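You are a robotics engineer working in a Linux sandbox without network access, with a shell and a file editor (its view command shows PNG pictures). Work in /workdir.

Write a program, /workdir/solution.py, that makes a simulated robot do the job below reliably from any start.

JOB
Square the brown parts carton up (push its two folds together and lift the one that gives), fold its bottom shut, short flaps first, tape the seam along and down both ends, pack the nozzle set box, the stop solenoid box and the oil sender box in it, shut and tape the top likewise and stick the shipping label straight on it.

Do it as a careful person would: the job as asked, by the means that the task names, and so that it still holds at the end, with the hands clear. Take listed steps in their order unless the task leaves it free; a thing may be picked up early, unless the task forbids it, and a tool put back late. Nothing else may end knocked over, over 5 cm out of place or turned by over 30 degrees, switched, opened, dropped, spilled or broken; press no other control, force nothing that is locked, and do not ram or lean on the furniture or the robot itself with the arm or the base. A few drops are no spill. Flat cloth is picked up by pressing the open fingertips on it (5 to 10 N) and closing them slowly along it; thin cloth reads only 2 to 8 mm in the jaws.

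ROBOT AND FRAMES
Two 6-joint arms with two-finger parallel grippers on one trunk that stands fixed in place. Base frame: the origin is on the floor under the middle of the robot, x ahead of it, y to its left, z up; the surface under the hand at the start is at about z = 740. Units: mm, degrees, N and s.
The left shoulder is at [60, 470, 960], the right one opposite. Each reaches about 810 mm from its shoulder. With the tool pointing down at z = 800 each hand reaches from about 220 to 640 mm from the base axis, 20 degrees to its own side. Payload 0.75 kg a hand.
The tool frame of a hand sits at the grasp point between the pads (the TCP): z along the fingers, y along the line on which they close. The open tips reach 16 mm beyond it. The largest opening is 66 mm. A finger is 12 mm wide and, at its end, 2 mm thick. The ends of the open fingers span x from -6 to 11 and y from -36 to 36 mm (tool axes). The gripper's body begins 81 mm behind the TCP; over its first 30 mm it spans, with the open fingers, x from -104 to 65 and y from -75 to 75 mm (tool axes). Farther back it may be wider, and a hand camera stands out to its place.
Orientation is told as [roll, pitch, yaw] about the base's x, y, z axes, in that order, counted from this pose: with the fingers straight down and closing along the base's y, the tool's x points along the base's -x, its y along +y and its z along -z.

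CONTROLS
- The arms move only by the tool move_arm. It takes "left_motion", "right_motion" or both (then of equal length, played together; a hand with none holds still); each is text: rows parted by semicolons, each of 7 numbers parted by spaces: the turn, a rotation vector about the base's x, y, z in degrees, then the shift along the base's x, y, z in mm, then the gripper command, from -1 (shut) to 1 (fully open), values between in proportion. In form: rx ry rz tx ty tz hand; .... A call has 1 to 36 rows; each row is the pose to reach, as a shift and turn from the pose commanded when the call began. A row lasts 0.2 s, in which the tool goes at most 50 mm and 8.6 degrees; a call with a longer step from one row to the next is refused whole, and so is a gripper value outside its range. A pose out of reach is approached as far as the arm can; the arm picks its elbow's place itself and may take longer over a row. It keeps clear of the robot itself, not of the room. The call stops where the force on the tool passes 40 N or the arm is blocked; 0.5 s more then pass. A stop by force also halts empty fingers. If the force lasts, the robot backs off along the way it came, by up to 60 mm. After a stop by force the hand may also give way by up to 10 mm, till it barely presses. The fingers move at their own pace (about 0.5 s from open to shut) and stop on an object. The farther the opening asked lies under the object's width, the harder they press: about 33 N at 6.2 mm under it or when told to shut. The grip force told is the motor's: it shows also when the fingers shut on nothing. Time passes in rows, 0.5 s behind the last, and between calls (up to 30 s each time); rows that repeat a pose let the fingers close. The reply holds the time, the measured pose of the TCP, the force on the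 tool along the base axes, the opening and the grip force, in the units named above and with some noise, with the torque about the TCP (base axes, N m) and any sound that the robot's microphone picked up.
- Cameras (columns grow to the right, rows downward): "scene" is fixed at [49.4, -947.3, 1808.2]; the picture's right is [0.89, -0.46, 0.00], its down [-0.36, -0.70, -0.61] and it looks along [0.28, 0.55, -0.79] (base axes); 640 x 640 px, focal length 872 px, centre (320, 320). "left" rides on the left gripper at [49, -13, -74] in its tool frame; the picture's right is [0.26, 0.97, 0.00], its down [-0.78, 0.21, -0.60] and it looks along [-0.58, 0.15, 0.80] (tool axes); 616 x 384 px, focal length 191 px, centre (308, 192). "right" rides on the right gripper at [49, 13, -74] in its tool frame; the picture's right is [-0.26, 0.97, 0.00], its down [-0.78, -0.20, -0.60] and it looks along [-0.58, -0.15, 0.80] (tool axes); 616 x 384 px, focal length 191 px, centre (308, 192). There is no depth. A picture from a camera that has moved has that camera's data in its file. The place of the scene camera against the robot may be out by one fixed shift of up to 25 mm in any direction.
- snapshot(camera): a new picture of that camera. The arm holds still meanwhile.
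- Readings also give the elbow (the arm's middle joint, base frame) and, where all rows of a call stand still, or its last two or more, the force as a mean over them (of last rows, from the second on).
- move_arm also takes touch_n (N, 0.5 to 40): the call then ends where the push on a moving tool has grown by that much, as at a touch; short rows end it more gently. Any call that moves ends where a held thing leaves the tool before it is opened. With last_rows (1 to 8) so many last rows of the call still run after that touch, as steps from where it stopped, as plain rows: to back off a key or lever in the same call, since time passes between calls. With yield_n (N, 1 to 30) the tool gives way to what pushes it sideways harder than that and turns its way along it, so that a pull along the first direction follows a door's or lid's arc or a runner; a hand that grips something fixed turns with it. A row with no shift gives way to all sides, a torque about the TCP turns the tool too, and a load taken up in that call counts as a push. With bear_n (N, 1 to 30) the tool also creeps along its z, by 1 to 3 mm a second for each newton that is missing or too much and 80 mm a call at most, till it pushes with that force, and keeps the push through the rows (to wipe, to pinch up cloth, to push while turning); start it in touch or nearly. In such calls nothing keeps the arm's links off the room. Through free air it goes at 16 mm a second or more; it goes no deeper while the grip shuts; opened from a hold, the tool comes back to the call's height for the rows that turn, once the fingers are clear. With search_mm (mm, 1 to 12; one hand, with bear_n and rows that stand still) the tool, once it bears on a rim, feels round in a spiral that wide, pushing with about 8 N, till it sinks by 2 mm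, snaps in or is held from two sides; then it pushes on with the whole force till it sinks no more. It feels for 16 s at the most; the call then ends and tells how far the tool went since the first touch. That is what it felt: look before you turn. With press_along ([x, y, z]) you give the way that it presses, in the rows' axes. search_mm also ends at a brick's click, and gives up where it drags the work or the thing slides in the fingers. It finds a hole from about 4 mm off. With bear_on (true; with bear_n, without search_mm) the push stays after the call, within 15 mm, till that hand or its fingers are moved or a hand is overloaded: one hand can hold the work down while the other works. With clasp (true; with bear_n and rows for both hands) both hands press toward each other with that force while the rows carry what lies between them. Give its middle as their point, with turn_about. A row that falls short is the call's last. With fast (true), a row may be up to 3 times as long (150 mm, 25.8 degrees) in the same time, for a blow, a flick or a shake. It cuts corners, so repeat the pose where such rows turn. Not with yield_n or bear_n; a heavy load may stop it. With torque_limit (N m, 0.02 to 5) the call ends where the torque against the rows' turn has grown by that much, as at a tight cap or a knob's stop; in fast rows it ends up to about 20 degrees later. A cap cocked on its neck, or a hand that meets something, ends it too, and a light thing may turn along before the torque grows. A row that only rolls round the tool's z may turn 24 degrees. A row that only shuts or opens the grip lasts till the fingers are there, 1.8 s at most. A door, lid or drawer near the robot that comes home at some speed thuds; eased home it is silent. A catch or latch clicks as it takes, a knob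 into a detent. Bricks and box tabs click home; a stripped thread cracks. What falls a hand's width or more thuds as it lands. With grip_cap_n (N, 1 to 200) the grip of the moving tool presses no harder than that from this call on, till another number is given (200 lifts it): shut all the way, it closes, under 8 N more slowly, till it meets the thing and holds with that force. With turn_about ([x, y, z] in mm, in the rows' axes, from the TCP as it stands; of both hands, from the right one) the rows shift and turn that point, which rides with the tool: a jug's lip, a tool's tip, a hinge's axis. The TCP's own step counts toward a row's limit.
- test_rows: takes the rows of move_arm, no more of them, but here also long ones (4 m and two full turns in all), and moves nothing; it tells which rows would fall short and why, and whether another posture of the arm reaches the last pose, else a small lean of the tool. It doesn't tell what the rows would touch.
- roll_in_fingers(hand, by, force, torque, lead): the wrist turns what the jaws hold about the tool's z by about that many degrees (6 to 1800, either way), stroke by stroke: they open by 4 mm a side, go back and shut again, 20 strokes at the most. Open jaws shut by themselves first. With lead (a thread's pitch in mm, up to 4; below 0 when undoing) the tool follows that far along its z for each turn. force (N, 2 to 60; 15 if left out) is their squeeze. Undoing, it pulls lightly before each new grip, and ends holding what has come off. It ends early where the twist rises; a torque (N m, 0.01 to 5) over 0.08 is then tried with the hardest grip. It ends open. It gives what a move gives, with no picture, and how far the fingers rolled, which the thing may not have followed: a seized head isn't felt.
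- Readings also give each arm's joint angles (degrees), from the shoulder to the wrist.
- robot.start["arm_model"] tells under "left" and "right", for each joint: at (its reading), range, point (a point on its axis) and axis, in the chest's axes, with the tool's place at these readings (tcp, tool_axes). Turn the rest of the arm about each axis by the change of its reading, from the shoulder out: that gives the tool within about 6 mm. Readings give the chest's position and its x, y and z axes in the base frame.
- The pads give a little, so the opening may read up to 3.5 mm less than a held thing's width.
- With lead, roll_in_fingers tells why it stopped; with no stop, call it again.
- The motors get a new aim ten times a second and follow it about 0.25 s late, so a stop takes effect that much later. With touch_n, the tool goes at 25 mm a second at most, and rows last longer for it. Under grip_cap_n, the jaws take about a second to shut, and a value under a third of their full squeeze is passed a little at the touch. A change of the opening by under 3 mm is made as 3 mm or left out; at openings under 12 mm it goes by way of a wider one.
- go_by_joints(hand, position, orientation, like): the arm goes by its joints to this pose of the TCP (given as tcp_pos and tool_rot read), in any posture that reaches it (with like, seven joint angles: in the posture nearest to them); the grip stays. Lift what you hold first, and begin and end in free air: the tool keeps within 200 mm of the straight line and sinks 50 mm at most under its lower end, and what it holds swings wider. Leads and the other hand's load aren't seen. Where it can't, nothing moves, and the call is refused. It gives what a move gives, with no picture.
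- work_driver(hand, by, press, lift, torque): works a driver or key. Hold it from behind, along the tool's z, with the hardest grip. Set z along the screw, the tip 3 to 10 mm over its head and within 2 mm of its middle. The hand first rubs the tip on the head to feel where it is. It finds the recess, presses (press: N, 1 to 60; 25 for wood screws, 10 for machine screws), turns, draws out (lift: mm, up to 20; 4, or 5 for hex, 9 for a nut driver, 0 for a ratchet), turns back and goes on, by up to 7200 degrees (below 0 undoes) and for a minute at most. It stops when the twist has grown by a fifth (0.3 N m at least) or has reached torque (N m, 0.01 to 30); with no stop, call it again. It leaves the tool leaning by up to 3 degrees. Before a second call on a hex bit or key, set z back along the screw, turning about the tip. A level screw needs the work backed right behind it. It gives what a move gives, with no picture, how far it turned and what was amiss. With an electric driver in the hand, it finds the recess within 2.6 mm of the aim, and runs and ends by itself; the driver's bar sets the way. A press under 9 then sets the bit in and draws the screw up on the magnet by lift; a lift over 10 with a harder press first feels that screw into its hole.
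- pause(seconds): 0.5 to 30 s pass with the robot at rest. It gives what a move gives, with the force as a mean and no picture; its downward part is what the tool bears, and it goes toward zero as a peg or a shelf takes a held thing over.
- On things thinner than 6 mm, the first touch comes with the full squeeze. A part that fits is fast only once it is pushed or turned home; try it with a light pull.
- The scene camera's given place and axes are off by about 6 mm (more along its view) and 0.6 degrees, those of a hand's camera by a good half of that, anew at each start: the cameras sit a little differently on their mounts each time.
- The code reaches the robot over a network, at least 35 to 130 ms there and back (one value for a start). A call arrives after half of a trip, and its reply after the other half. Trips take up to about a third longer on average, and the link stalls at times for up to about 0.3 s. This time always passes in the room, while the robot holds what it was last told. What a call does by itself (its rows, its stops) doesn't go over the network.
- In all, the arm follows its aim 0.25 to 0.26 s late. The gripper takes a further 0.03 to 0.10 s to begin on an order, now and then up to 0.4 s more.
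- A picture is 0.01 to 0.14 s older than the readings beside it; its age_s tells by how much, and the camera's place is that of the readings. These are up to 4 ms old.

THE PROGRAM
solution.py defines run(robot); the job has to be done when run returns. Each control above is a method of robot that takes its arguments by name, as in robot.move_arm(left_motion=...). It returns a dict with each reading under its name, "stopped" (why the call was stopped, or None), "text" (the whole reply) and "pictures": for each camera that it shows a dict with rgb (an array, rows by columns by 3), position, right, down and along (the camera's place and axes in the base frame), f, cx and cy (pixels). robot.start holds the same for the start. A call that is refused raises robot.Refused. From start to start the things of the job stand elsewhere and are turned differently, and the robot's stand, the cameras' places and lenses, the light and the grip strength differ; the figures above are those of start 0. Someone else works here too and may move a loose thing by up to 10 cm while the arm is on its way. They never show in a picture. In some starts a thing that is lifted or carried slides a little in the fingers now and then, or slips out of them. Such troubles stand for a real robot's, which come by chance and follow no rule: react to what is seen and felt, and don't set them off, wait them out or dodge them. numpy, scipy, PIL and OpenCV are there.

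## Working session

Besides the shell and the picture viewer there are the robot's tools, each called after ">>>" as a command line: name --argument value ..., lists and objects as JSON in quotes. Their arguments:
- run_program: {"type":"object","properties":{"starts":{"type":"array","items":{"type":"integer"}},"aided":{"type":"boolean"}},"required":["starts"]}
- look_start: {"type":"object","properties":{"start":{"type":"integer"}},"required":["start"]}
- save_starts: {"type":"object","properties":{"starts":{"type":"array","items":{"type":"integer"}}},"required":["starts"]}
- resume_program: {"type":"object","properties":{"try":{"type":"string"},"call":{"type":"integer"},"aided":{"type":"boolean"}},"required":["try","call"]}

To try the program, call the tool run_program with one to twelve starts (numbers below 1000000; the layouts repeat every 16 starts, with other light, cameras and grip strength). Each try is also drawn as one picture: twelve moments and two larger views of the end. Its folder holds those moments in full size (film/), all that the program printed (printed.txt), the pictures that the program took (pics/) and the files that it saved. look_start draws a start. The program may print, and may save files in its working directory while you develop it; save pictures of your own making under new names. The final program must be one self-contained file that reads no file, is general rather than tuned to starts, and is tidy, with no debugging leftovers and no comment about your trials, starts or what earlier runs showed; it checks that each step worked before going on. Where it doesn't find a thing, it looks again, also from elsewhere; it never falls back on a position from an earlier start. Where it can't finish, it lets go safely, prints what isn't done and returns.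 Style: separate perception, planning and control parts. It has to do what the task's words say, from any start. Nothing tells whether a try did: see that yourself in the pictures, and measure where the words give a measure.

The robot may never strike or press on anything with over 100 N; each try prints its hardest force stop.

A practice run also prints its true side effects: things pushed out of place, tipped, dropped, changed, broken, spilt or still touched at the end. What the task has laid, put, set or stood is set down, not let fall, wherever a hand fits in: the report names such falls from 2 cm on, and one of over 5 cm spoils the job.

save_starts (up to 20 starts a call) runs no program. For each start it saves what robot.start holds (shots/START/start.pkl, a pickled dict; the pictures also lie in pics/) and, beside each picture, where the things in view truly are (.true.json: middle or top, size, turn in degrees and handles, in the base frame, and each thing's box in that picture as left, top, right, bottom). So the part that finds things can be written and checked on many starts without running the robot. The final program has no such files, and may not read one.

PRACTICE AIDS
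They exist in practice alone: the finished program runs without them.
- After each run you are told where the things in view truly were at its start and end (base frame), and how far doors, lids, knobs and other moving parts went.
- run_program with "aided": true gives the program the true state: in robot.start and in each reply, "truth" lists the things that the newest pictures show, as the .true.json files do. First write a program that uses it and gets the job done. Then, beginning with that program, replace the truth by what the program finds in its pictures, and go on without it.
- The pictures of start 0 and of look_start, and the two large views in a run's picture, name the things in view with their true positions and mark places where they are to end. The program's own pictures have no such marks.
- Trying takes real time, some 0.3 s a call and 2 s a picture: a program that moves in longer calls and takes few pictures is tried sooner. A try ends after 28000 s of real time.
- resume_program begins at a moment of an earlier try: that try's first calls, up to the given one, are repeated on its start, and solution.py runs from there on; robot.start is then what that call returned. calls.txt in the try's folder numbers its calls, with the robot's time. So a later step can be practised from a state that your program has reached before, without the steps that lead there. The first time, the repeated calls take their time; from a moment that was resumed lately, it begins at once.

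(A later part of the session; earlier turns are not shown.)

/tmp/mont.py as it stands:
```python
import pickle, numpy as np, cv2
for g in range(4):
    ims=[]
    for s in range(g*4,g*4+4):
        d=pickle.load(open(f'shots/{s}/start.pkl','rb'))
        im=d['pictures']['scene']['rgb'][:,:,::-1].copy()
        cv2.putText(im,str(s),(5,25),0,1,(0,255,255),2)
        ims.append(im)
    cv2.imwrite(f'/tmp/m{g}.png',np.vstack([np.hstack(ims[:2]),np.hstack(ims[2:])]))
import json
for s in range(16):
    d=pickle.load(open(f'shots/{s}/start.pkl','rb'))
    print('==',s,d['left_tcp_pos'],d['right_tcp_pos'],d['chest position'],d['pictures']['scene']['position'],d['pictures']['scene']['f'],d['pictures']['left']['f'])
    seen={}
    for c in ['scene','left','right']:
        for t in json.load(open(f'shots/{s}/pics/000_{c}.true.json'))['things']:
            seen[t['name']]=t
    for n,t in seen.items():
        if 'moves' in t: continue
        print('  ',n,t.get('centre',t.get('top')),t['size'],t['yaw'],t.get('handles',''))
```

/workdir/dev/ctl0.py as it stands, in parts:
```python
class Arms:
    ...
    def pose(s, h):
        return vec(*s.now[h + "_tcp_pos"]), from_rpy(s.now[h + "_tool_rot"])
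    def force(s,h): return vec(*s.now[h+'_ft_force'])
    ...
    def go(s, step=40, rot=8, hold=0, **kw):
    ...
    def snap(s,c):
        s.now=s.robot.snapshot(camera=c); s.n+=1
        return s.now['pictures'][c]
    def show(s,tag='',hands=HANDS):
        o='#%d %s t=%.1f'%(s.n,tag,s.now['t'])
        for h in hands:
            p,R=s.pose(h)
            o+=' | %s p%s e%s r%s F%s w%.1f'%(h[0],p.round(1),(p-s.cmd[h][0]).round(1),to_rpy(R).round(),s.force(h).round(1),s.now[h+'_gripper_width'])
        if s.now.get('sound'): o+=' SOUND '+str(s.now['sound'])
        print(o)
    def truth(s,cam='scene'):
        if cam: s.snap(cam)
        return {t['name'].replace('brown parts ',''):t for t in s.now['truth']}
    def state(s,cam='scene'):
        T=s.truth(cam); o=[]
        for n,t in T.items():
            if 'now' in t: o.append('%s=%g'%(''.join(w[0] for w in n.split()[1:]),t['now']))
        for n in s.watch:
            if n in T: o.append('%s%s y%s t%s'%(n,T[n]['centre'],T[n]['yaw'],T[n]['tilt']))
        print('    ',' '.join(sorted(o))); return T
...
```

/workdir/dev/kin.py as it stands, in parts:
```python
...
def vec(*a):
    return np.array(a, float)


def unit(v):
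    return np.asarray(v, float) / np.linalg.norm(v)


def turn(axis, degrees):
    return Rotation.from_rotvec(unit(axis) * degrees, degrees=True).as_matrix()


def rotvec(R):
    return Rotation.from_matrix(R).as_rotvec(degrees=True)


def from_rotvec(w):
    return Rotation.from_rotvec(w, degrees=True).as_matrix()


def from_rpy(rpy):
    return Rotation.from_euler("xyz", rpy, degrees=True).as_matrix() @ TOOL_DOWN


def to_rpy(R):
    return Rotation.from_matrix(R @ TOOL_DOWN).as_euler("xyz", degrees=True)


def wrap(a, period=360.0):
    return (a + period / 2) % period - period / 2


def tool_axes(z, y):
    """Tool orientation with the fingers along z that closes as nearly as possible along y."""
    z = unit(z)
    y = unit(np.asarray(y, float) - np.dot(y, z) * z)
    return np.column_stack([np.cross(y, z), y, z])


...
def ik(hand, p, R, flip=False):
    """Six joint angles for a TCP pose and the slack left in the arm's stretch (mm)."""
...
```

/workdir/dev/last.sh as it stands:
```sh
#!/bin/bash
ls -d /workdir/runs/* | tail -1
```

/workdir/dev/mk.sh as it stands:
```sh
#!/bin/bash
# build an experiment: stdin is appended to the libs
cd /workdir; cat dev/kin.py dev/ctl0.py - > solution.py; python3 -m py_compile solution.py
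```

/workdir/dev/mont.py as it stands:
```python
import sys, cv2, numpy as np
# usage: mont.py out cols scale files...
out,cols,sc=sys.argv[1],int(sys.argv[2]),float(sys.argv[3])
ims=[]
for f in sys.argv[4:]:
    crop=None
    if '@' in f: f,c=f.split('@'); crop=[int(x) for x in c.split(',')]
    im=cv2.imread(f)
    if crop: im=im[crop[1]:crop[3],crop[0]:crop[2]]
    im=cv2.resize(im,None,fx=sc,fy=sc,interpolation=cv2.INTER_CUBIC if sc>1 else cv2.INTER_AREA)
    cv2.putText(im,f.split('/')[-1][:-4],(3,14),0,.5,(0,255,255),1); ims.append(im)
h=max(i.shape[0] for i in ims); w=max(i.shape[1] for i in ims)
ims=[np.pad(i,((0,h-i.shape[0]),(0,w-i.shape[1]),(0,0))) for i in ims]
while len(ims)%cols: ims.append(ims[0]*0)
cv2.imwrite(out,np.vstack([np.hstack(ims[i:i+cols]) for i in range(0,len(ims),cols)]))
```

```bash
cd /workdir; cat $(dev/last.sh)/printed.txt | sed 's/r\[[^]]*\]//g; s/w0.[0-9]//g; s/[a-z]*f=[-0-9.]* //g' | paste -sd' ' | sed 's/#/\n#/g' | cut -c1-250
```

```text
#3 down t=4.1 | l p[396.6  62.6 760.5] e[-2.   2.9  6.6]  F[-4.   7.   7.8]  | r p[ 372.2 -317.8  763.8] e[-0.  -0.4  7.8]  F[1.5 2.  1.8]  
#5  t=7.0 | l p[395.   40.9 761.2] e[-1.9  5.7  1.7]  F[-3.5  4.4  0.9]  | r p[ 367.4 -296.2  770.2] e[-6.7 -5.8  0.8]  F[-2.8 -1.8 -1. ]       bw=178 carton[390.0, -69.0, 742.0] y-94.0 t0 lw=2 
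#7  t=8.2 | l p[395.1  34.5 761.1] e[-1.3  5.7  1.6]  F[-5.2  6.6  3.5]  | r p[ 369.4 -289.2  773.9] e[-5.3 -6.7  2.1]  F[-2.1 -2.7  0. ]       bw=178 carton[389.0, -75.0, 742.0] y-94.0 t0 lw=2 
#9  t=9.3 | l p[394.6  31.  761. ] e[-1.5  6.2  1.5]  F[-4.4  6.1  2. ]  | r p[ 371.1 -282.9  776.8] e[-3.9 -5.4  3.5]  F[-3.3 -2.5  0. ]       bw=178 carton[389.0, -78.0, 742.0] y-94.0 t0 lw=2 
#11  t=10.3 | l p[393.8  26.9 761. ] e[-2.1  5.3  1.5]  F[-5.   5.7  2.1]  | r p[ 371.1 -278.1  778.7] e[-4.2 -4.6  4.2]  F[-4.4 -3.   0.6]       bw=178 carton[388.0, -83.0, 742.0] y-93.0 t0 lw=2 
#13  t=11.3 | l p[394.6  25.  761.1] e[-1.1  6.6  1.6]  F[-5.   6.3  4.9]  | r p[ 370.8 -273.6  779.9] e[-4.8 -4.1  4.2]  F[-3.3 -3.5  0.2]       bw=178 carton[388.0, -84.0, 742.0] y-93.0 t0 lw=2 
#19 down t=17.3 | l p[391.2  41.6 760.7] e[-3.2  3.8  6.8]  F[-8.4 11.2 11.8]  | r p[ 370.7 -348.   760. ] e[-3.5  0.8  6.9]  F[-2.4  2.3  7.2]  
#21  t=20.2 | l p[394.3  24.6 760.8] e[ 1.2 11.3  1.1]  F[-6.  16.2  6.8]  | r p[ 367.  -332.4  758.8] e[ -8.6 -10.5  -4.8]  F[ -1.6 -11.4   0.1]       bw=178 carton[390.0, -84.0, 742.0] y-93.0 t0 lw=2 
#23  t=21.4 | l p[399.1  23.5 761. ] e[ 6.3 16.6  1.3]  F[-8.2 24.7 13.8]  | r p[ 368.6 -332.   759.1] e[ -7.4 -18.1  -6.9]  F[ -2.9 -20.7  -0.6]       bw=178 carton[394.0, -85.0, 742.0] y-94.0 t0 lw=2 
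#25  t=22.5 | l p[401.8  22.8 761. ] e[ 9.2 19.9  1.3]  F[-8.6 30.3 14.3]  | r p[ 370.  -331.9  758.9] e[ -6.3 -23.   -8.6]  F[ -2.3 -27.9  -0.6]       bw=178 carton[397.0, -85.0, 742.0] y-94.0 t0 lw=2   STOP stopped in row 2 (left hand): the force o
#27  t=23.9 | l p[403.5  22.9 760.9] e[0. 0. 0.]  F[-1.   2.4  3.8]  | r p[ 370.2 -331.9  759. ] e[0. 0. 0.]  F[-0.7 -0.8  2. ]       bw=178 carton[398.0, -85.0, 742.0] y-94.0 t0 lw=2 
#33 down t=29.4 | l p[385.2  27.6 766.6] e[ 3.2 -1.8 10.7]  F[ 0.7 -0.1  4.8]  | r p[ 378.6 -343.7  759.1] e[ 3.1 -0.3  3.2]  F[ 1.2 -0.4  1.8]  
#35  t=32.3 | l p[382.2   4.9 771.2] e[0.6 0.1 5.6]  F[-5.   6.8  1.4]  | r p[ 375.1 -318.2  764. ] e[-0.9 -1.8  0.3]  F[-4.4 -1.9 -0.1]       bw=178 carton[390.0, -74.0, 742.0] y-92.0 t0 lw=2 
#37  t=33.5 | l p[383.3  -2.  771.5] e[ 1.8 -0.4  5.9]  F[-4.5  6.9  1.8]  | r p[ 376.  -311.6  766.5] e[-0.1 -3.2  0.4]  F[-3.7 -1.6  0.8]       bw=178 carton[391.0, -68.0, 742.0] y-92.0 t0 lw=2 
#39  t=34.5 | l p[383.6  -6.5 771.3] e[ 2.2 -0.9  5.7]  F[-4.7  8.   1.2]  | r p[ 375.  -307.   767.3] e[-1.2 -3.6 -0.3]  F[-3.5 -2.6  1.2]       bw=178 carton[391.0, -63.0, 742.0] y-92.0 t0 lw=2 
#41  t=35.6 | l p[383.7  -9.4 771.5] e[ 2.3 -0.6  5.9]  F[-5.2  7.7 -0.2]  | r p[ 374.2 -303.1  768. ] e[-2.1 -3.7 -0.8]  F[-3.4 -2.9  0.2]       bw=178 carton[391.0, -60.0, 742.0] y-92.0 t0 lw=2 
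#43  t=36.6 | l p[383.  -11.3 771. ] e[1.7 0.7 5.4]  F[-5.7  6.7  1.7]  | r p[ 375.6 -299.3  769.5] e[-0.8 -3.9 -0.5]  F[-3.6 -1.4  1.1]       bw=178 carton[391.0, -59.0, 742.0] y-92.0 t0 lw=2
```

```bash
cd /workdir; python3 - <<'E'
s=open('dev/ctl0.py').read()
s="""
_LOG=open('log.txt','w')
def print(*a):
    _LOG.write(' '.join(str(x) for x in a)+'\\n'); _LOG.flush()
"""+s
s=s.replace("""o+=' | %s p%s e%s r%s F%s w%.1f'%(h[0],p.round(1),(p-s.cmd[h][0]).round(1),to_rpy(R).round(),s.force(h).round(1),s.now[h+'_gripper_width'])""",
"""f=lambda v,k=0:','.join('%.*f'%(k,x) for x in v)
            o+=' |%s p%s e%s er%.0f F%s w%.0f'%(h[0],f(p),f(p-s.cmd[h][0]),np.linalg.norm(rotvec(R@s.cmd[h][1].T)),f(s.force(h)),s.now[h+'_gripper_width'])""")
s=s.replace("""if 'now' in t: o.append""","""if 'now' in t and (abs(t['now'])>1 or 'wall' in n): o.append""")
s=s.replace("""o.append('%s%s y%s t%s'%(n,T[n]['centre'],T[n]['yaw'],T[n]['tilt']))""","""o.append('%s(%d,%d,%d)y%dt%d'%(n.split()[-1].upper(),*T[n]['centre'],T[n]['yaw'],T[n]['tilt']))""")
open('dev/ctl0.py','w').write(s)
E
dev/mk.sh <<'E'
import sys
def run(robot):
    a=Arms(robot)
    def tl(d): return math.sin(math.radians(d)),math.cos(math.radians(d))
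    for tL,tR,zR in [(40,0,0)]:
        T=a.truth('scene'); c=T['carton']; o=vec(*c['centre'][:2],740); u=turn(Z,c['yaw'])@X; v=np.cross(Z,u)
        P=lambda uu,vv,z:o+uu*u+vv*v+z*Z
        s,k=tl(tL); RL=tool_axes(u*s-Z*k,-u); s,k=tl(tR); RR=tool_axes(-u*s-Z*k,-u)
        L=lambda uu,z:(P(uu,0,z)-16*RL[:,2]-34*RL[:,1],RL,1); Rr=lambda uu,z:(P(uu,0,z)-16*RR[:,2],RR,-1)
        a.go(left=L(-115,60),right=Rr(255,60))
        a.go(left=L(-115,0),right=Rr(255,0),step=20,hold=2); a.show('down')
        zl=a.pose('left')[0][2]-L(0,0)[0][2]; zr=a.pose('right')[0][2]-Rr(0,0)[0][2]
        a.go(left=L(-100,zl-2),right=Rr(240,zr-3),step=5)
        for d,z in [(12,-2),(22,0),(28,3),(33,6),(35,12),(37,18),(38,25),(40,35)]:
            ok=a.go(left=L(-100+min(d,20)*.8,zl-1),right=Rr(240-d,zr+z),step=3); a.show();a.state()
            if d in(22,37): a.snap('left'); a.snap('right')
            if not ok: break
E
```

```text
(no output)
```

>>> run_program --starts '[2]' --aided true

```text
start 2: the program ran to its end; ended at 16 s after 24 calls; force stops 0; side effects: pk carton is still touched; pk carton back is still touched; picture: runs/008_start2/film.png
truly, at the start (base frame, mm): brown parts carton middle [390.0, -63.0, 742.0], turned -94.0 degrees; nozzle set box middle [224.0, 260.0, 756.0], turned 66.0 degrees; brown parts carton inside top [346.0, -60.0, 813.0], turned -94.0 degrees; stop solenoid box middle [317.0, 104.0, 762.0], turned -113.0 degrees; oil sender box middle [335.0, 281.0, 760.0], turned -20.0 degrees; shipping label middle [449.0, 228.0, 815.0], turned -58.0 degrees; label feeder middle [477.0, 245.0, 777.0], turned -58.0 degrees; brown parts carton left bottom flap middle [310.0, -28.0, 748.0], turned to 0.0 degrees (shut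 90.0, open 0.0); brown parts carton front bottom flap middle [304.0, -57.0, 742.0], turned to 0.0 degrees (shut 90.0, open 0.0); brown parts carton back bottom flap middle [294.0, -197.0, 751.0], turned to 0.0 degrees (shut 90.0, open 0.0); brown parts carton left wall middle [393.0, -33.0, 748.0], turned to 2.0 degrees (shut 90.0, open 0.0); brown parts carton back wall middle [381.0, -203.0, 751.0], turned to 178.0 degrees (shut 90.0, open 0.0); brown parts carton left top flap middle [475.0, -39.0, 748.0], turned to 0.0 degrees (shut 90.0, open 0.0); brown parts carton front top flap middle [477.0, -70.0, 742.0], turned to 0.0 degrees (shut 90.0, open 0.0); brown parts carton back top flap middle [467.0, -209.0, 751.0], turned to 0.0 degrees (shut 90.0, open 0.0)
truly, at the end (base frame, mm): brown parts carton middle [397.0, -60.0, 742.0], turned -96.0 degrees; nozzle set box middle [224.0, 260.0, 756.0], turned 66.0 degrees; brown parts carton inside top [353.0, -55.0, 813.0], turned -96.0 degrees; stop solenoid box middle [317.0, 104.0, 762.0], turned -113.0 degrees; oil sender box middle [335.0, 281.0, 760.0], turned -20.0 degrees; brown parts carton left wall middle [401.0, -30.0, 756.0], turned to 8.9 degrees (shut 90.0, open 0.0); brown parts carton left bottom flap middle [319.0, -20.0, 756.0], turned to 0.0 degrees (shut 90.0, open 0.0); brown parts carton back wall middle [382.0, -198.0, 767.0], turned to 171.1 degrees (shut 90.0, open 0.0); brown parts carton left top flap middle [482.0, -39.0, 756.0], turned to 0.0 degrees (shut 90.0, open 0.0); brown parts carton right bottom flap middle [296.0, -220.0, 753.0], turned to -0.0 degrees (shut 90.0, open 0.0); brown parts carton front bottom flap middle [311.0, -51.0, 742.0], turned to 0.0 degrees (shut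 90.0, open 0.0); brown parts carton front top flap middle [483.0, -70.0, 742.0], turned to 0.1 degrees (shut 90.0, open 0.0); brown parts carton back bottom flap middle [296.0, -188.0, 767.0], turned to 0.0 degrees (shut 90.0, open 0.0); brown parts carton back top flap middle [467.0, -208.0, 767.0], turned to 0.0 degrees (shut 90.0, open 0.0); blue tape gun middle [398.0, -516.0, 769.0], turned 29.0 degrees; label feeder middle [477.0, 245.0, 777.0], turned -58.0 degrees
truly, parts that move: brown parts carton left bottom flap turns from 90 (shut) to 0 (open) degrees: 0 at the start, 0 to 0 on the way, 0 at the end; brown parts carton front bottom flap turns from 90 (shut) to 0 (open) degrees: 0 at the start, 0 to 0 on the way, 0 at the end; brown parts carton back bottom flap turns from 90 (shut) to 0 (open) degrees: 0 at the start, 0 to 0 on the way, 0 at the end; brown parts carton left wall turns from 90 (shut) to 0 (open) degrees: 2 at the start, 2 to 8.9 on the way, 8.9 at the end; brown parts carton back wall turns from 90 (shut) to 0 (open) degrees: 178 at the start, 171.1 to 178 on the way, 171.1 at the end; brown parts carton left top flap turns from 90 (shut) to 0 (open) degrees: 0 at the start, 0 to 0 on the way, 0 at the end; brown parts carton front top flap turns from 90 (shut) to 0 (open) degrees: 0 at the start, 0 to 0.1 on the way, 0.1 at the end; brown parts carton back top flap turns from 90 (shut) to 0 (open) degrees: 0 at the start, 0 to 0 on the way, 0 at the end
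```

```bash
cd /workdir; D=$(dev/last.sh); ls $D; cat $D/log.txt; python3 dev/mont.py /tmp/a.png 4 1.3 $(ls $D/pics/*{left,right}.png | grep -v 000_ | sed 's/$/@190,70,430,270/')
```

```text
calls.txt
film
film.png
log.txt
pics
printed.txt
solution.py
#3 down t=4.0 |l p395,39,781 e-2,3,7 er1 F-6,9,10 w66 |r p372,-318,764 e-0,-1,8 er1 F2,2,2 w0
#5  t=6.9 |l p397,23,781 e2,11,1 er2 F-4,12,5 w66 |r p370,-304,766 e-4,-13,4 er1 F-6,-12,4 w0
     CARTON(392,-62,742)y-94t0 bw=178 lw=2
#7  t=8.3 |l p402,21,781 e7,16,1 er2 F-9,24,12 w66 |r p370,-304,766 e-5,-24,2 er2 F-8,-21,4 w0
     CARTON(395,-63,742)y-95t0 bw=178 lw=2
#11  t=9.7 |l p402,21,781 e7,16,1 er2 F-7,25,13 w66 |r p372,-304,766 e-4,-29,-1 er3 F-7,-28,2 w0
     CARTON(396,-63,742)y-95t0 bw=178 lw=2
#13  t=10.7 |l p403,22,781 e9,17,1 er3 F-9,25,16 w66 |r p371,-302,767 e-5,-33,-3 er3 F-7,-31,1 w0
     CARTON(397,-62,742)y-95t0 bw=178 lw=2
#15  t=11.9 |l p404,23,781 e10,18,1 er3 F-7,25,14 w66 |r p369,-301,768 e-7,-34,-8 er4 F-7,-30,1 w0
     CARTON(397,-61,742)y-96t0 bw=178 lw=2
#17  t=13.1 |l p405,23,781 e10,18,1 er3 F-7,26,14 w66 |r p367,-300,770 e-9,-35,-12 er4 F-6,-30,-1 w0
     CARTON(397,-61,743)y-96t1 bw=178 lw=2
#21  t=14.5 |l p405,23,781 e10,18,1 er3 F-6,25,14 w66 |r p365,-300,772 e-11,-35,-17 er5 F-4,-28,-4 w0
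     CARTON(396,-61,743)y-97t1 bw=178 lw=2
#23  t=15.9 |l p405,23,781 e11,18,1 er3 F-6,26,14 w66 |r p367,-298,783 e-9,-36,-16 er5 F-4,-29,-1 w0
     CARTON(397,-60,742)y-96t0 bw=171.1 lw=8.9
```

View /tmp/a.png

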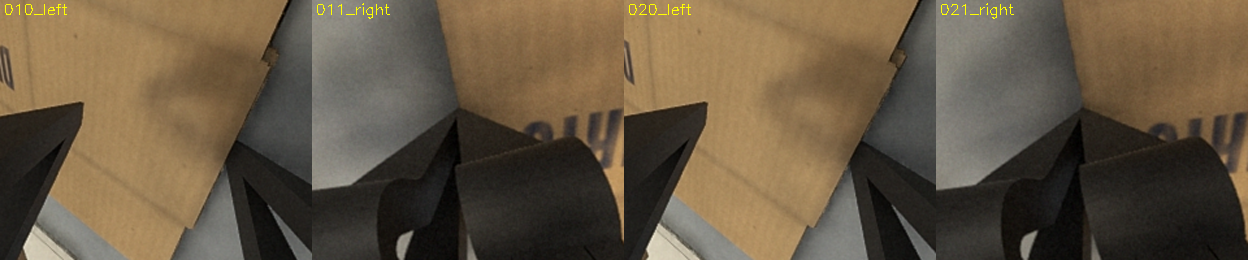

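```bash
cd /workdir; dev/mk.sh <<'E'
import sys
def run(robot):
    a=Arms(robot); a.watch=['carton','blue tape gun']; a.state('right')
    def tl(d): return math.sin(math.radians(d)),math.cos(math.radians(d))
    for tL,tR in [(20,45),(20,35),(27,45),(20,25),(10,45)]:
        print('=====',tL,tR)
        T=a.truth('scene'); c=T['carton']; o=vec(*c['centre'][:2],740); u=turn(Z,c['yaw'])@X; v=np.cross(Z,u)
        P=lambda uu,vv,z:o+uu*u+vv*v+z*Z
        s,k=tl(tL); RL=tool_axes(u*s-Z*k,v); s,k=tl(tR); RR=tool_axes(-u*s-Z*k,-v)
        # reference: upper tip corner in u, lower tip corner in z
        L=lambda uu,z:(P(uu-6*tl(tL)[1],0,z+6*tl(tL)[0])-16*RL[:,2],RL,-1); Rr=lambda uu,z:(P(uu+6*tl(tR)[1],0,z+6*tl(tR)[0])-16*RR[:,2],RR,-1)
        a.go(left=L(-115,60),right=Rr(255,60))
        a.go(left=L(-115,-3),right=Rr(255,-3),step=20,hold=2); a.show('down')
        zl=a.pose('left')[0][2]-L(0,0)[0][2]; zr=a.pose('right')[0][2]-Rr(0,0)[0][2]; print(round(zl,1),round(zr,1))
        a.go(left=L(-100,zl-3),right=Rr(240,zr-4),step=5)
        a.go(left=L(-94,zl-3),right=Rr(226,zr-4),step=5); a.show('contact')
        for d,z in [(16,30),(22,35),(28,40),(34,45)]:
            ok=a.go(left=L(-100+min(d,20)*.7,zl-1),right=Rr(240-d,zr+z),step=3); a.show();T=a.state()
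            if not ok or T['carton left wall']['now']>4: break
        a.go(left=L(-120,zl+5),right=Rr(260,zr+15),step=5)
        a.go(left=L(-120,100),right=Rr(260,100)); T=a.state()
        if T['carton left wall']['now']>2.1:
            R=from_rpy([0,0,0]); a.go(right=(P(100,0,100),R)); a.go(right=(P(100,0,15),R),step=10); a.go(right=(P(100,0,100),R)); a.state()
E
```

```text
(no output)
```

>>> run_program --starts '[2]' --aided true

```text
start 2: the program ran to its end; ended at 65 s after 55 calls; force stops 0; side effects: none; picture: runs/009_start2/film.png
truly, at the start (base frame, mm): brown parts carton middle [390.0, -63.0, 742.0], turned -94.0 degrees; nozzle set box middle [224.0, 260.0, 756.0], turned 66.0 degrees; brown parts carton inside top [346.0, -60.0, 813.0], turned -94.0 degrees; stop solenoid box middle [317.0, 104.0, 762.0], turned -113.0 degrees; oil sender box middle [335.0, 281.0, 760.0], turned -20.0 degrees; shipping label middle [449.0, 228.0, 815.0], turned -58.0 degrees; label feeder middle [477.0, 245.0, 777.0], turned -58.0 degrees; brown parts carton left bottom flap middle [310.0, -28.0, 748.0], turned to 0.0 degrees (shut 90.0, open 0.0); brown parts carton front bottom flap middle [304.0, -57.0, 742.0], turned to 0.0 degrees (shut 90.0, open 0.0); brown parts carton back bottom flap middle [294.0, -197.0, 751.0], turned to 0.0 degrees (shut 90.0, open 0.0); brown parts carton left wall middle [393.0, -33.0, 748.0], turned to 2.0 degrees (shut 90.0, open 0.0); brown parts carton back wall middle [381.0, -203.0, 751.0], turned to 178.0 degrees (shut 90.0, open 0.0); brown parts carton left top flap middle [475.0, -39.0, 748.0], turned to 0.0 degrees (shut 90.0, open 0.0); brown parts carton front top flap middle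 [477.0, -70.0, 742.0], turned to 0.0 degrees (shut 90.0, open 0.0); brown parts carton back top flap middle [467.0, -209.0, 751.0], turned to 0.0 degrees (shut 90.0, open 0.0)
truly, at the end (base frame, mm): brown parts carton middle [397.0, -49.0, 742.0], turned -96.0 degrees; nozzle set box middle [224.0, 260.0, 756.0], turned 66.0 degrees; brown parts carton inside top [352.0, -44.0, 813.0], turned -96.0 degrees; stop solenoid box middle [318.0, 106.0, 762.0], turned -112.0 degrees; oil sender box middle [335.0, 281.0, 760.0], turned -20.0 degrees; shipping label middle [449.0, 228.0, 815.0], turned -58.0 degrees; brown parts carton left wall middle [400.0, -19.0, 748.0], turned to 2.0 degrees (shut 90.0, open 0.0); brown parts carton left bottom flap middle [318.0, -10.0, 748.0], turned to 0.1 degrees (shut 90.0, open 0.0); brown parts carton right wall middle [379.0, -218.0, 744.0], turned to 2.0 degrees (shut 90.0, open 0.0); brown parts carton left top flap middle [482.0, -27.0, 748.0], turned to 0.0 degrees (shut 90.0, open 0.0); brown parts carton right bottom flap middle [297.0, -209.0, 744.0], turned to -0.0 degrees (shut 90.0, open 0.0); brown parts carton back wall middle [382.0, -188.0, 751.0], turned to 178.0 degrees (shut 90.0, open 0.0); brown parts carton front bottom flap middle [311.0, -40.0, 742.0], turned to 0.1 degrees (shut 90.0, open 0.0); brown parts carton front top flap middle [482.0, -58.0, 742.0], turned to 0.0 degrees (shut 90.0, open 0.0); brown parts carton right top flap middle [461.0, -226.0, 744.0], turned to -0.1 degrees (shut 90.0, open 0.0); brown parts carton back bottom flap middle [296.0, -179.0, 751.0], turned to 0.0 degrees (shut 90.0, open 0.0)
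truly, parts that move: brown parts carton left bottom flap turns from 90 (shut) to 0 (open) degrees: 0 at the start, 0 to 0.1 on the way, 0.1 at the end; brown parts carton front bottom flap turns from 90 (shut) to 0 (open) degrees: 0 at the start, 0 to 0.1 on the way, 0.1 at the end; brown parts carton back bottom flap turns from 90 (shut) to 0 (open) degrees: 0 at the start, 0 to 0 on the way, 0 at the end; brown parts carton left wall turns from 90 (shut) to 0 (open) degrees: 2 at the start, 2 to 17.2 on the way, 2 at the end; brown parts carton back wall turns from 90 (shut) to 0 (open) degrees: 178 at the start, 162.9 to 178 on the way, 178 at the end; brown parts carton left top flap turns from 90 (shut) to 0 (open) degrees: 0 at the start, 0 to 0 on the way, 0 at the end; brown parts carton front top flap turns from 90 (shut) to 0 (open) degrees: 0 at the start, 0 to 0.1 on the way, 0 at the end; brown parts carton back top flap turns from 90 (shut) to 0 (open) degrees: 0 at the start, 0 to 0 on the way, 0 at the end
```

```bash
cd /workdir; cat > dev/log.sh <<'E'
#!/bin/bash
D=${1:-$(/workdir/dev/last.sh)}; awk '/^     /{sub(/^ +/," ");printf "%s",$0;next}{printf "\n%s",$0}END{print ""}' $D/log.txt
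E
chmod +x dev/log.sh; dev/log.sh | sed 's/ t=[0-9.]*//; s/ er[0-9]*//g; s/ w0//g;s/bw=[0-9.]*//g'
```

```text
 CARTON(390,-63,742)y-94t0  lw=2
===== 20 45
#4 down |l p396,67,763 e-3,4,9 F-9,13,17 |r p367,-334,760 e-4,-1,8 F-3,1,2
5.5 4.6
#6 contact |l p399,51,763 e2,9,3 F-3,9,4 |r p367,-308,760 e-6,-4,4 F-3,-3,1
#7  |l p401,48,763 e4,11,2 F-5,11,5 |r p371,-309,786 e-2,-7,-4 F3,-4,-4 CARTON(392,-58,749)y-95t4 GUN(398,-516,769)y29t0  lw=2
#9  |l p401,48,763 e4,14,2 F-6,15,8 |r p372,-308,791 e-2,-12,-4 F1,-13,-3 CARTON(393,-58,751)y-95t5 GUN(398,-516,769)y29t0  lw=2
#11  |l p401,48,763 e4,14,2 F-6,17,7 |r p373,-303,796 e-1,-13,-4 F-0,-16,-1 CARTON(393,-59,742)y-95t0 GUN(398,-516,769)y29t0  lw=17.2 CARTON(394,-59,742)y-94t0 GUN(398,-516,769)y29t0  lw=2
===== 20 35
#18 down |l p401,68,762 e-2,1,8 F-6,6,10 |r p369,-330,760 e-6,-2,7 F-7,-3,6
5.3 3.7
#20 contact |l p404,55,763 e2,9,3 F-4,11,8 |r p371,-302,762 e-6,-3,6 F-4,-2,1
#21  |l p403,51,763 e2,11,2 F-4,12,6 |r p372,-304,784 e-6,-7,-6 F0,-5,-4 CARTON(393,-55,746)y-95t2 GUN(398,-516,769)y29t0  lw=5.1 CARTON(393,-56,742)y-95t0 GUN(398,-516,769)y29t0  lw=2
===== 27 45
#28 down |l p400,72,764 e-4,0,10 F-9,12,16 |r p364,-325,760 e-6,0,7 F-7,-1,8
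6.6 4.4
#30 contact |l p404,58,764 e2,8,3 F-5,9,5 |r p367,-302,760 e-5,-5,4 F-5,-4,2
#31  |l p405,56,764 e3,11,1 F-6,14,6 |r p370,-302,787 e-3,-7,-3 F4,-6,-4 CARTON(395,-53,747)y-96t2 GUN(398,-516,769)y29t0  lw=7.6 CARTON(395,-54,742)y-96t0 GUN(398,-516,769)y29t0  lw=2.1
===== 20 25
#38 down |l p407,72,763 e-1,1,9 F-1,3,9 |r p366,-321,762 e-1,-1,8 F1,-0,2
5.6 5.4
#40 contact |l p408,59,763 e2,9,3 F-5,11,8 |r p366,-295,764 e-5,-4,6 F-4,-3,2
#41  |l p408,54,763 e2,9,1 F-4,10,4 |r p362,-296,788 e-8,-7,-4 F-2,-4,-3 CARTON(393,-51,747)y-97t3  lw=4.9 CARTON(393,-52,742)y-97t0 GUN(398,-516,769)y29t0  lw=2.1
===== 10 45
#48 down |l p407,72,761 e-1,1,7 F1,2,11 |r p354,-321,761 e-6,-0,8 F-3,0,3
3.8 5.3
#50 contact |l p407,59,761 e2,9,3 F-4,7,4 |r p357,-296,761 e-6,-4,4 F-3,-4,1
#51  |l p408,56,761 e4,11,2 F-4,12,4 |r p362,-296,787 e-2,-7,-4 F1,-7,-4 CARTON(397,-48,747)y-96t3  lw=5.9 CARTON(397,-49,742)y-96t0 GUN(398,-516,769)y29t0  lw=2
```

```bash
cd /workdir; dev/mk.sh <<'E'
import sys
def run(robot):
    a=Arms(robot)
    def tl(d): return math.sin(math.radians(d)),math.cos(math.radians(d))
    tL,tR=25,35
    T=a.truth('scene'); c=T['carton']; o=vec(*c['centre'][:2],740); u=turn(Z,c['yaw'])@X; v=np.cross(Z,u)
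    P=lambda uu,vv,z:o+uu*u+vv*v+z*Z
    s,k=tl(tL); RL=tool_axes(u*s-Z*k,v); s,k=tl(tR); RR=tool_axes(-u*s-Z*k,-v)
    L=lambda uu,z:(P(uu-6*tl(tL)[1],0,z+6*tl(tL)[0])-16*RL[:,2],RL,-1); Rr=lambda uu,z:(P(uu+6*tl(tR)[1],0,z+6*tl(tR)[0])-16*RR[:,2],RR,-1)
    a.go(left=L(-115,60),right=Rr(255,60))
    a.go(left=L(-115,-3),right=Rr(255,-3),step=20,hold=2); a.show('down')
    zl=a.pose('left')[0][2]-L(0,0)[0][2]; zr=a.pose('right')[0][2]-Rr(0,0)[0][2]; print(round(zl,1),round(zr,1))
    a.go(left=L(-100,zl-3),right=Rr(240,zr-4),step=5)
    a.go(left=L(-92,zl-3),right=Rr(226,zr-4),step=5); a.show('contact')
    def arc(ang,c):
        s,k=tl(ang); d=unit([200+140*k,140*s])
        return Rr(100+140*k-c*d[0],zr+140*s-c*d[1]+3)
    prev=2
    for ang,c in [(15,20),(30,14),(50,10),(70,8),(90,8),(105,6)]:
        ok=a.go(right=[arc(x,c) for x in np.linspace(prev,ang,4)[1:]],step=8); a.show(str(ang));T=a.state(); prev=ang
    a.go(right=Rr(130,zr+150),step=5); a.show(); a.state()
    a.go(left=L(-150,zl+50),step=10); a.show(); a.state()
    robot.pause(seconds=20); a.state()
E
```

```text
(no output)
```

>>> run_program --starts '[2]' --aided true

```text
start 2: the program ran to its end; ended at 47 s after 23 calls; force stops 1, the hardest at 40 N; side effects: none; picture: runs/010_start2/film.png
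truly, at the start (base frame, mm): brown parts carton middle [390.0, -63.0, 742.0], turned -94.0 degrees; nozzle set box middle [224.0, 260.0, 756.0], turned 66.0 degrees; brown parts carton inside top [346.0, -60.0, 813.0], turned -94.0 degrees; stop solenoid box middle [317.0, 104.0, 762.0], turned -113.0 degrees; oil sender box middle [335.0, 281.0, 760.0], turned -20.0 degrees; shipping label middle [449.0, 228.0, 815.0], turned -58.0 degrees; label feeder middle [477.0, 245.0, 777.0], turned -58.0 degrees; brown parts carton left bottom flap middle [310.0, -28.0, 748.0], turned to 0.0 degrees (shut 90.0, open 0.0); brown parts carton front bottom flap middle [304.0, -57.0, 742.0], turned to 0.0 degrees (shut 90.0, open 0.0); brown parts carton back bottom flap middle [294.0, -197.0, 751.0], turned to 0.0 degrees (shut 90.0, open 0.0); brown parts carton left wall middle [393.0, -33.0, 748.0], turned to 2.0 degrees (shut 90.0, open 0.0); brown parts carton back wall middle [381.0, -203.0, 751.0], turned to 178.0 degrees (shut 90.0, open 0.0); brown parts carton left top flap middle [475.0, -39.0, 748.0], turned to 0.0 degrees (shut 90.0, open 0.0); brown parts carton front top flap middle [477.0, -70.0, 742.0], turned to 0.0 degrees (shut 90.0, open 0.0); brown parts carton back top flap middle [467.0, -209.0, 751.0], turned to 0.0 degrees (shut 90.0, open 0.0)
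truly, at the end (base frame, mm): brown parts carton middle [406.0, -56.0, 742.0], turned -91.0 degrees; nozzle set box middle [224.0, 260.0, 756.0], turned 66.0 degrees; brown parts carton inside top [362.0, -55.0, 813.0], turned -91.0 degrees; stop solenoid box middle [317.0, 104.0, 762.0], turned -113.0 degrees; oil sender box middle [335.0, 281.0, 760.0], turned -20.0 degrees; shipping label middle [449.0, 228.0, 815.0], turned -58.0 degrees; brown parts carton left wall middle [407.0, -26.0, 748.0], turned to 2.0 degrees (shut 90.0, open 0.0); brown parts carton back wall middle [404.0, -196.0, 751.0], turned to 178.0 degrees (shut 90.0, open 0.0); label feeder middle [477.0, 245.0, 777.0], turned -58.0 degrees; brown parts carton back bottom flap middle [318.0, -194.0, 750.0], turned to 0.3 degrees (shut 90.0, open 0.0); brown parts carton left bottom flap middle [325.0, -25.0, 748.0], turned to 0.1 degrees (shut 90.0, open 0.0); brown parts carton left top flap middle [489.0, -27.0, 748.0], turned to 0.1 degrees (shut 90.0, open 0.0); brown parts carton back top flap middle [490.0, -197.0, 750.0], turned to 0.3 degrees (shut 90.0, open 0.0); brown parts carton front bottom flap middle [320.0, -55.0, 742.0], turned to 0.1 degrees (shut 90.0, open 0.0); brown parts carton front top flap middle [493.0, -58.0, 742.0], turned to 0.1 degrees (shut 90.0, open 0.0); blue tape gun middle [398.0, -516.0, 769.0], turned 29.0 degrees
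truly, parts that move: brown parts carton left bottom flap turns from 90 (shut) to 0 (open) degrees: 0 at the start, 0 to 0.1 on the way, 0.1 at the end; brown parts carton front bottom flap turns from 90 (shut) to 0 (open) degrees: 0 at the start, 0 to 0.1 on the way, 0.1 at the end; brown parts carton back bottom flap turns from 90 (shut) to 0 (open) degrees: 0 at the start, 0 to 0.3 on the way, 0.3 at the end; brown parts carton left wall turns from 90 (shut) to 0 (open) degrees: 2 at the start, 2 to 2.1 on the way, 2 at the end; brown parts carton back wall turns from 90 (shut) to 0 (open) degrees: 178 at the start, 178 to 178 on the way, 178 at the end; brown parts carton left top flap turns from 90 (shut) to 0 (open) degrees: 0 at the start, 0 to 0.1 on the way, 0.1 at the end; brown parts carton front top flap turns from 90 (shut) to 0 (open) degrees: 0 at the start, 0 to 0.1 on the way, 0.1 at the end; brown parts carton back top flap turns from 90 (shut) to 0 (open) degrees: 0 at the start, 0 to 0.3 on the way, 0.3 at the end
```

```bash
cd /workdir; dev/log.sh | sed 's/ t=[0-9.]*//; s/ er[0-9]*//g; s/ w0//g;s/bw=[0-9.]*//g'; D=$(dev/last.sh); python3 dev/mont.py /tmp/a.png 3 0.7 $(ls $D/pics/*scene.png | sed -n '5p;8p;11p')
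```

```text
  STOP stopped in row 6 (left hand): the force on the tool passed its limit at 40  []
#3 down |l p397,69,764 e0,0,0 F0,0,1 w10 |r p365,-334,762 e0,0,0 F3,1,-4
6.6 5.0
#5 contact |l p401,46,767 e4,5,6 F-4,9,5 |r p374,-310,762 e1,-8,4 F-3,-11,5
#6 15 |l p403,48,766 e5,7,6 F-4,15,9 |r p373,-305,793 e-1,-13,-6 F-2,-15,-2 CARTON(395,-58,751)y-94t5  lw=2
#8 30 |l p403,49,767 e6,8,6 F-5,16,9 |r p376,-300,826 e2,-16,-5 F-3,-16,-1 CARTON(395,-56,761)y-94t11  lw=2
#10 50 |l p407,54,766 e10,13,6 F-7,22,15 |r p387,-285,867 e11,-27,-1 F-3,-30,5 CARTON(401,-49,773)y-94t18  lw=2.1
  STOP stopped in row 7 (right hand): the arm was blocked (hand on something outsi []
#12 70 |l p409,56,767 e12,15,6 F-0,2,4 |r p410,-276,889 e0,0,0 F2,0,1 CARTON(407,-46,779)y-91t22  lw=2
#14 90 |l p408,54,766 e11,14,6 F1,-1,-0 |r p378,-174,899 e-4,-4,-1 F-4,-3,0 CARTON(406,-56,742)y-91t0  lw=2
#16 105 |l p408,54,766 e11,14,6 F0,0,-1 |r p383,-141,894 e-2,-5,-2 F-3,-3,1 CARTON(406,-56,742)y-91t0  lw=2
#18  |l p408,54,766 e11,13,6 F0,0,-1 |r p380,-207,903 e-0,-0,-9 F4,3,-2 CARTON(406,-56,742)y-91t0  lw=2
#20  |l p411,111,810 e10,12,-4 F4,-4,-3 |r p380,-208,903 e-0,-1,-9 F3,2,-2 CARTON(406,-56,742)y-91t0  lw=2 CARTON(406,-56,742)y-91t0  lw=2
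```

View /tmp/a.png

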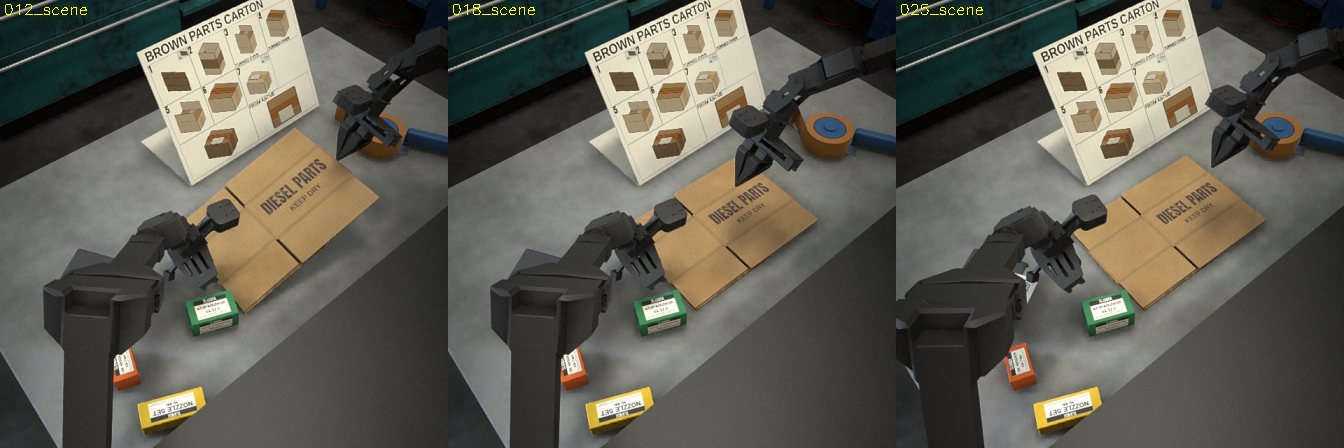

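```bash
cd /workdir; python3 - <<'E'
s=open('solution.py').read()
s=s[s.index('import sys\ndef run'):]
s=s.replace("tL,tR=25,35","tL,tR=22,35").replace("a.go(left=L(-115,-3),right=Rr(255,-3),step=20,hold=2)","a.go(left=L(-115,20),right=Rr(255,20),step=20);a.go(left=L(-115,-2),right=Rr(255,-2),step=5,hold=2)").replace("a.go(left=L(-92,zl-3)","a.go(left=L(-94,zl-4)")
open('/tmp/e.py','w').write(s)
E
dev/mk.sh < /tmp/e.py
```

```text
(no output)
```

>>> run_program --starts '[2]' --aided true

```text
start 2: the program ran to its end; ended at 47 s after 24 calls; force stops 0; side effects: none; picture: runs/011_start2/film.png
truly, at the start (base frame, mm): brown parts carton middle [390.0, -63.0, 742.0], turned -94.0 degrees; nozzle set box middle [224.0, 260.0, 756.0], turned 66.0 degrees; brown parts carton inside top [346.0, -60.0, 813.0], turned -94.0 degrees; stop solenoid box middle [317.0, 104.0, 762.0], turned -113.0 degrees; oil sender box middle [335.0, 281.0, 760.0], turned -20.0 degrees; shipping label middle [449.0, 228.0, 815.0], turned -58.0 degrees; label feeder middle [477.0, 245.0, 777.0], turned -58.0 degrees; brown parts carton left bottom flap middle [310.0, -28.0, 748.0], turned to 0.0 degrees (shut 90.0, open 0.0); brown parts carton front bottom flap middle [304.0, -57.0, 742.0], turned to 0.0 degrees (shut 90.0, open 0.0); brown parts carton back bottom flap middle [294.0, -197.0, 751.0], turned to 0.0 degrees (shut 90.0, open 0.0); brown parts carton left wall middle [393.0, -33.0, 748.0], turned to 2.0 degrees (shut 90.0, open 0.0); brown parts carton back wall middle [381.0, -203.0, 751.0], turned to 178.0 degrees (shut 90.0, open 0.0); brown parts carton left top flap middle [475.0, -39.0, 748.0], turned to 0.0 degrees (shut 90.0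, open 0.0); brown parts carton front top flap middle [477.0, -70.0, 742.0], turned to 0.0 degrees (shut 90.0, open 0.0); brown parts carton back top flap middle [467.0, -209.0, 751.0], turned to 0.0 degrees (shut 90.0, open 0.0)
truly, at the end (base frame, mm): brown parts carton middle [384.0, -53.0, 742.0], turned -94.0 degrees; nozzle set box middle [224.0, 260.0, 756.0], turned 66.0 degrees; brown parts carton inside top [340.0, -49.0, 813.0], turned -94.0 degrees; stop solenoid box middle [317.0, 104.0, 762.0], turned -113.0 degrees; oil sender box middle [335.0, 281.0, 760.0], turned -20.0 degrees; shipping label middle [449.0, 228.0, 815.0], turned -58.0 degrees; brown parts carton back wall middle [376.0, -155.0, 841.0], turned to 136.9 degrees (shut 90.0, open 0.0); brown parts carton left wall middle [388.0, -3.0, 793.0], turned to 43.1 degrees (shut 90.0, open 0.0); brown parts carton back top flap middle [462.0, -161.0, 841.0], turned to 0.0 degrees (shut 90.0, open 0.0); brown parts carton back bottom flap middle [290.0, -148.0, 841.0], turned to 0.0 degrees (shut 90.0, open 0.0); brown parts carton left bottom flap middle [306.0, 4.0, 793.0], turned to 0.1 degrees (shut 90.0, open 0.0); brown parts carton left top flap middle [470.0, -9.0, 793.0], turned to 0.0 degrees (shut 90.0, open 0.0); brown parts carton right top flap middle [455.0, -211.0, 790.0], turned to -0.0 degrees (shut 90.0, open 0.0); brown parts carton right bottom flap middle [290.0, -198.0, 790.0], turned to -0.0 degrees (shut 90.0, open 0.0); label feeder middle [477.0, 245.0, 777.0], turned -58.0 degrees; brown parts carton front bottom flap middle [298.0, -46.0, 742.0], turned to 1.0 degrees (shut 90.0, open 0.0)
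truly, parts that move: brown parts carton left bottom flap turns from 90 (shut) to 0 (open) degrees: 0 at the start, 0 to 0.1 on the way, 0.1 at the end; brown parts carton front bottom flap turns from 90 (shut) to 0 (open) degrees: 0 at the start, 0 to 1 on the way, 1 at the end; brown parts carton back bottom flap turns from 90 (shut) to 0 (open) degrees: 0 at the start, 0 to 0 on the way, 0 at the end; brown parts carton left wall turns from 90 (shut) to 0 (open) degrees: 2 at the start, 2 to 95.4 on the way, 43.1 at the end; brown parts carton back wall turns from 90 (shut) to 0 (open) degrees: 178 at the start, 84.6 to 178 on the way, 136.9 at the end; brown parts carton left top flap turns from 90 (shut) to 0 (open) degrees: 0 at the start, 0 to 0 on the way, 0 at the end; brown parts carton front top flap turns from 90 (shut) to 0 (open) degrees: 0 at the start, 0 to 0.2 on the way, 0.2 at the end; brown parts carton back top flap turns from 90 (shut) to 0 (open) degrees: 0 at the start, 0 to 0 on the way, 0 at the end
```

```bash
cd /workdir; dev/log.sh | sed 's/ t=[0-9.]*//; s/ er[0-9]*//g; s/ w0//g;s/bw=[0-9.]*//g'; D=$(dev/last.sh); python3 dev/mont.py /tmp/a.png 3 0.7 $(ls $D/pics/*scene.png | sed -n '5p;8p;11p')
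```

```text
#4 down |l p397,67,763 e-2,4,8 F-6,8,12 |r p366,-334,761 e-5,-2,6 F-3,-0,2
5.8 4.5
#6 contact |l p399,51,763 e2,8,4 F-5,7,3 |r p368,-307,762 e-6,-4,5 F-3,-2,2
#7 15 |l p399,50,763 e2,8,4 F-5,11,11 |r p368,-304,791 e-6,-13,-7 F-2,-11,-3 CARTON(390,-57,750)y-95t5  lw=2.5
#9 30 |l p399,50,763 e2,8,4 F-5,11,9 |r p371,-297,825 e-4,-13,-6 F-2,-11,-1 CARTON(391,-58,752)y-95t6  lw=14.8
#11 50 |l p399,50,763 e2,7,4 F-4,10,9 |r p371,-264,862 e-6,-7,-6 F-0,-4,-3 CARTON(390,-59,743)y-95t1  lw=46.5
#13 70 |l p399,49,763 e2,7,4 F-3,8,8 |r p376,-223,888 e-4,-6,-4 F-2,-4,-1 CARTON(391,-60,743)y-95t0  lw=68.6
#15 90 |l p403,50,767 e6,8,8 F-2,14,14 |r p384,-183,902 e1,-13,3 F-5,-16,6 CARTON(395,-61,742)y-93t0  lw=83.4
#17 105 |l p413,58,767 e16,16,8 F-1,25,10 |r p390,-155,903 e5,-19,7 F-11,-28,14 CARTON(401,-63,742)y-94t0  lw=95.4
#19  |l p401,45,768 e3,3,9 F-0,3,7 |r p378,-205,906 e-1,1,-4 F5,3,-2 CARTON(390,-67,742)y-95t0  lw=90.7
#21  |l p397,100,798 e-5,2,-15 F4,-5,-2 |r p378,-206,906 e-2,1,-5 F4,3,-2 CARTON(384,-53,742)y-94t0  lw=43.1 CARTON(384,-53,742)y-94t0  lw=43.1
```

View /tmp/a.png

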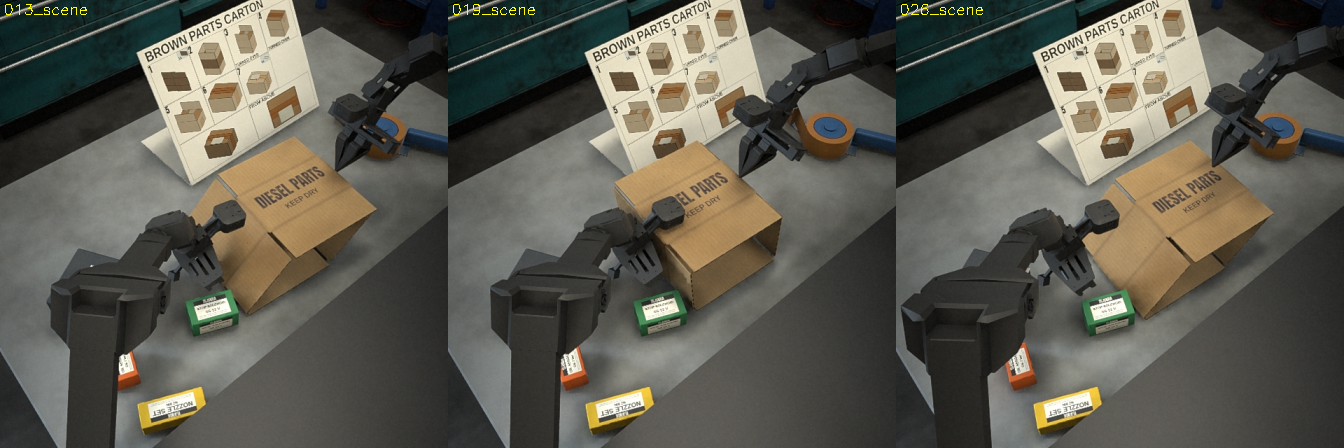

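```bash
cd /workdir; cat >> dev/kin.py <<'E'


def nearest_ik(hand, p, R, q):
    """The wrist posture for a pose that lies nearest to the joint angles q, unwrapped."""
    best = None
    for flip in (False, True):
        c, slack = ik(hand, p, R, flip)
        c = q + wrap(c - q)
        if best is None or np.abs(c - q).sum() < np.abs(best - q).sum():
            best = c
    return best, slack
E
cat > /tmp/t.py <<'E'
import sys; sys.path.insert(0,'/workdir/dev')
from kin import *
np.set_printoptions(precision=0,suppress=True)
def chk(h,keys,q=None):
    q=ik(h,*keys[0])[0] if q is None else q
    for (p0,R0),(p1,R1) in zip(keys,keys[1:]):
        w=rotvec(R1@R0.T); n=int(np.linalg.norm(w)/8)+5; lo=hi=q; mx=0; ms=1e9
        for k in range(1,n+1):
            c,sl=nearest_ik(h,p0+(p1-p0)*k/n,from_rotvec(w*k/n)@R0,q); mx=max(mx,abs(c-q).max()); q=c; lo=np.minimum(lo,q); hi=np.maximum(hi,q); ms=min(ms,sl)
        print(q,'lo',lo[3:],'hi',hi[3:],round(mx),round(ms))
up=np.column_stack([Z,-X*-1*0+np.cross(Y,Z),Y])
print(up)
D=from_rpy([0,0,0])
chk('right',[(vec(400,-600,770),D),(vec(400,-600,1000),D),(vec(420,-350,1050),turn(X,90)@D),(vec(420,-330,1050),up),(vec(480,-80,1100),up),(vec(250,-80,1100),up),(vec(150,-80,1000),turn(Y,-60)@up)])
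print(); chk('right',[(vec(400,-600,1000),D),(vec(420,-330,1050),up)])
E
python3 /tmp/t.py
```

```text
[[0. 1. 0.]
 [0. 0. 1.]
 [1. 0. 0.]]
[-21.   2.  99.   0.  79. -21.] lo [  0.  38. -21.] hi [  0.  79. -21.] 9 170
[-12.  14. 114.  82. 100. -39.] lo [  0.  79. -39.] hi [ 82. 100. -21.] 5 163
[ -9.  14. 115.  84.  97.  51.] lo [ 82.  97. -39.] hi [ 84. 100.  51.] 6 227
[24. 25. 86. 99. 67. 67.] lo [84. 67. 51.] hi [99. 97. 67.] 9 124
[ 45.  -8. 131. 119.  54.  47.] lo [99. 54. 47.] hi [119.  67.  67.] 12 164
[ 65.   0. 150. 151.  63. -46.] lo [119.  54. -46.] hi [151.  63.  47.] 8 312

[ -9.  14. 115.  84.  97.  51.] lo [  0.  79. -21.] hi [ 84. 110.  51.] 6 124
```

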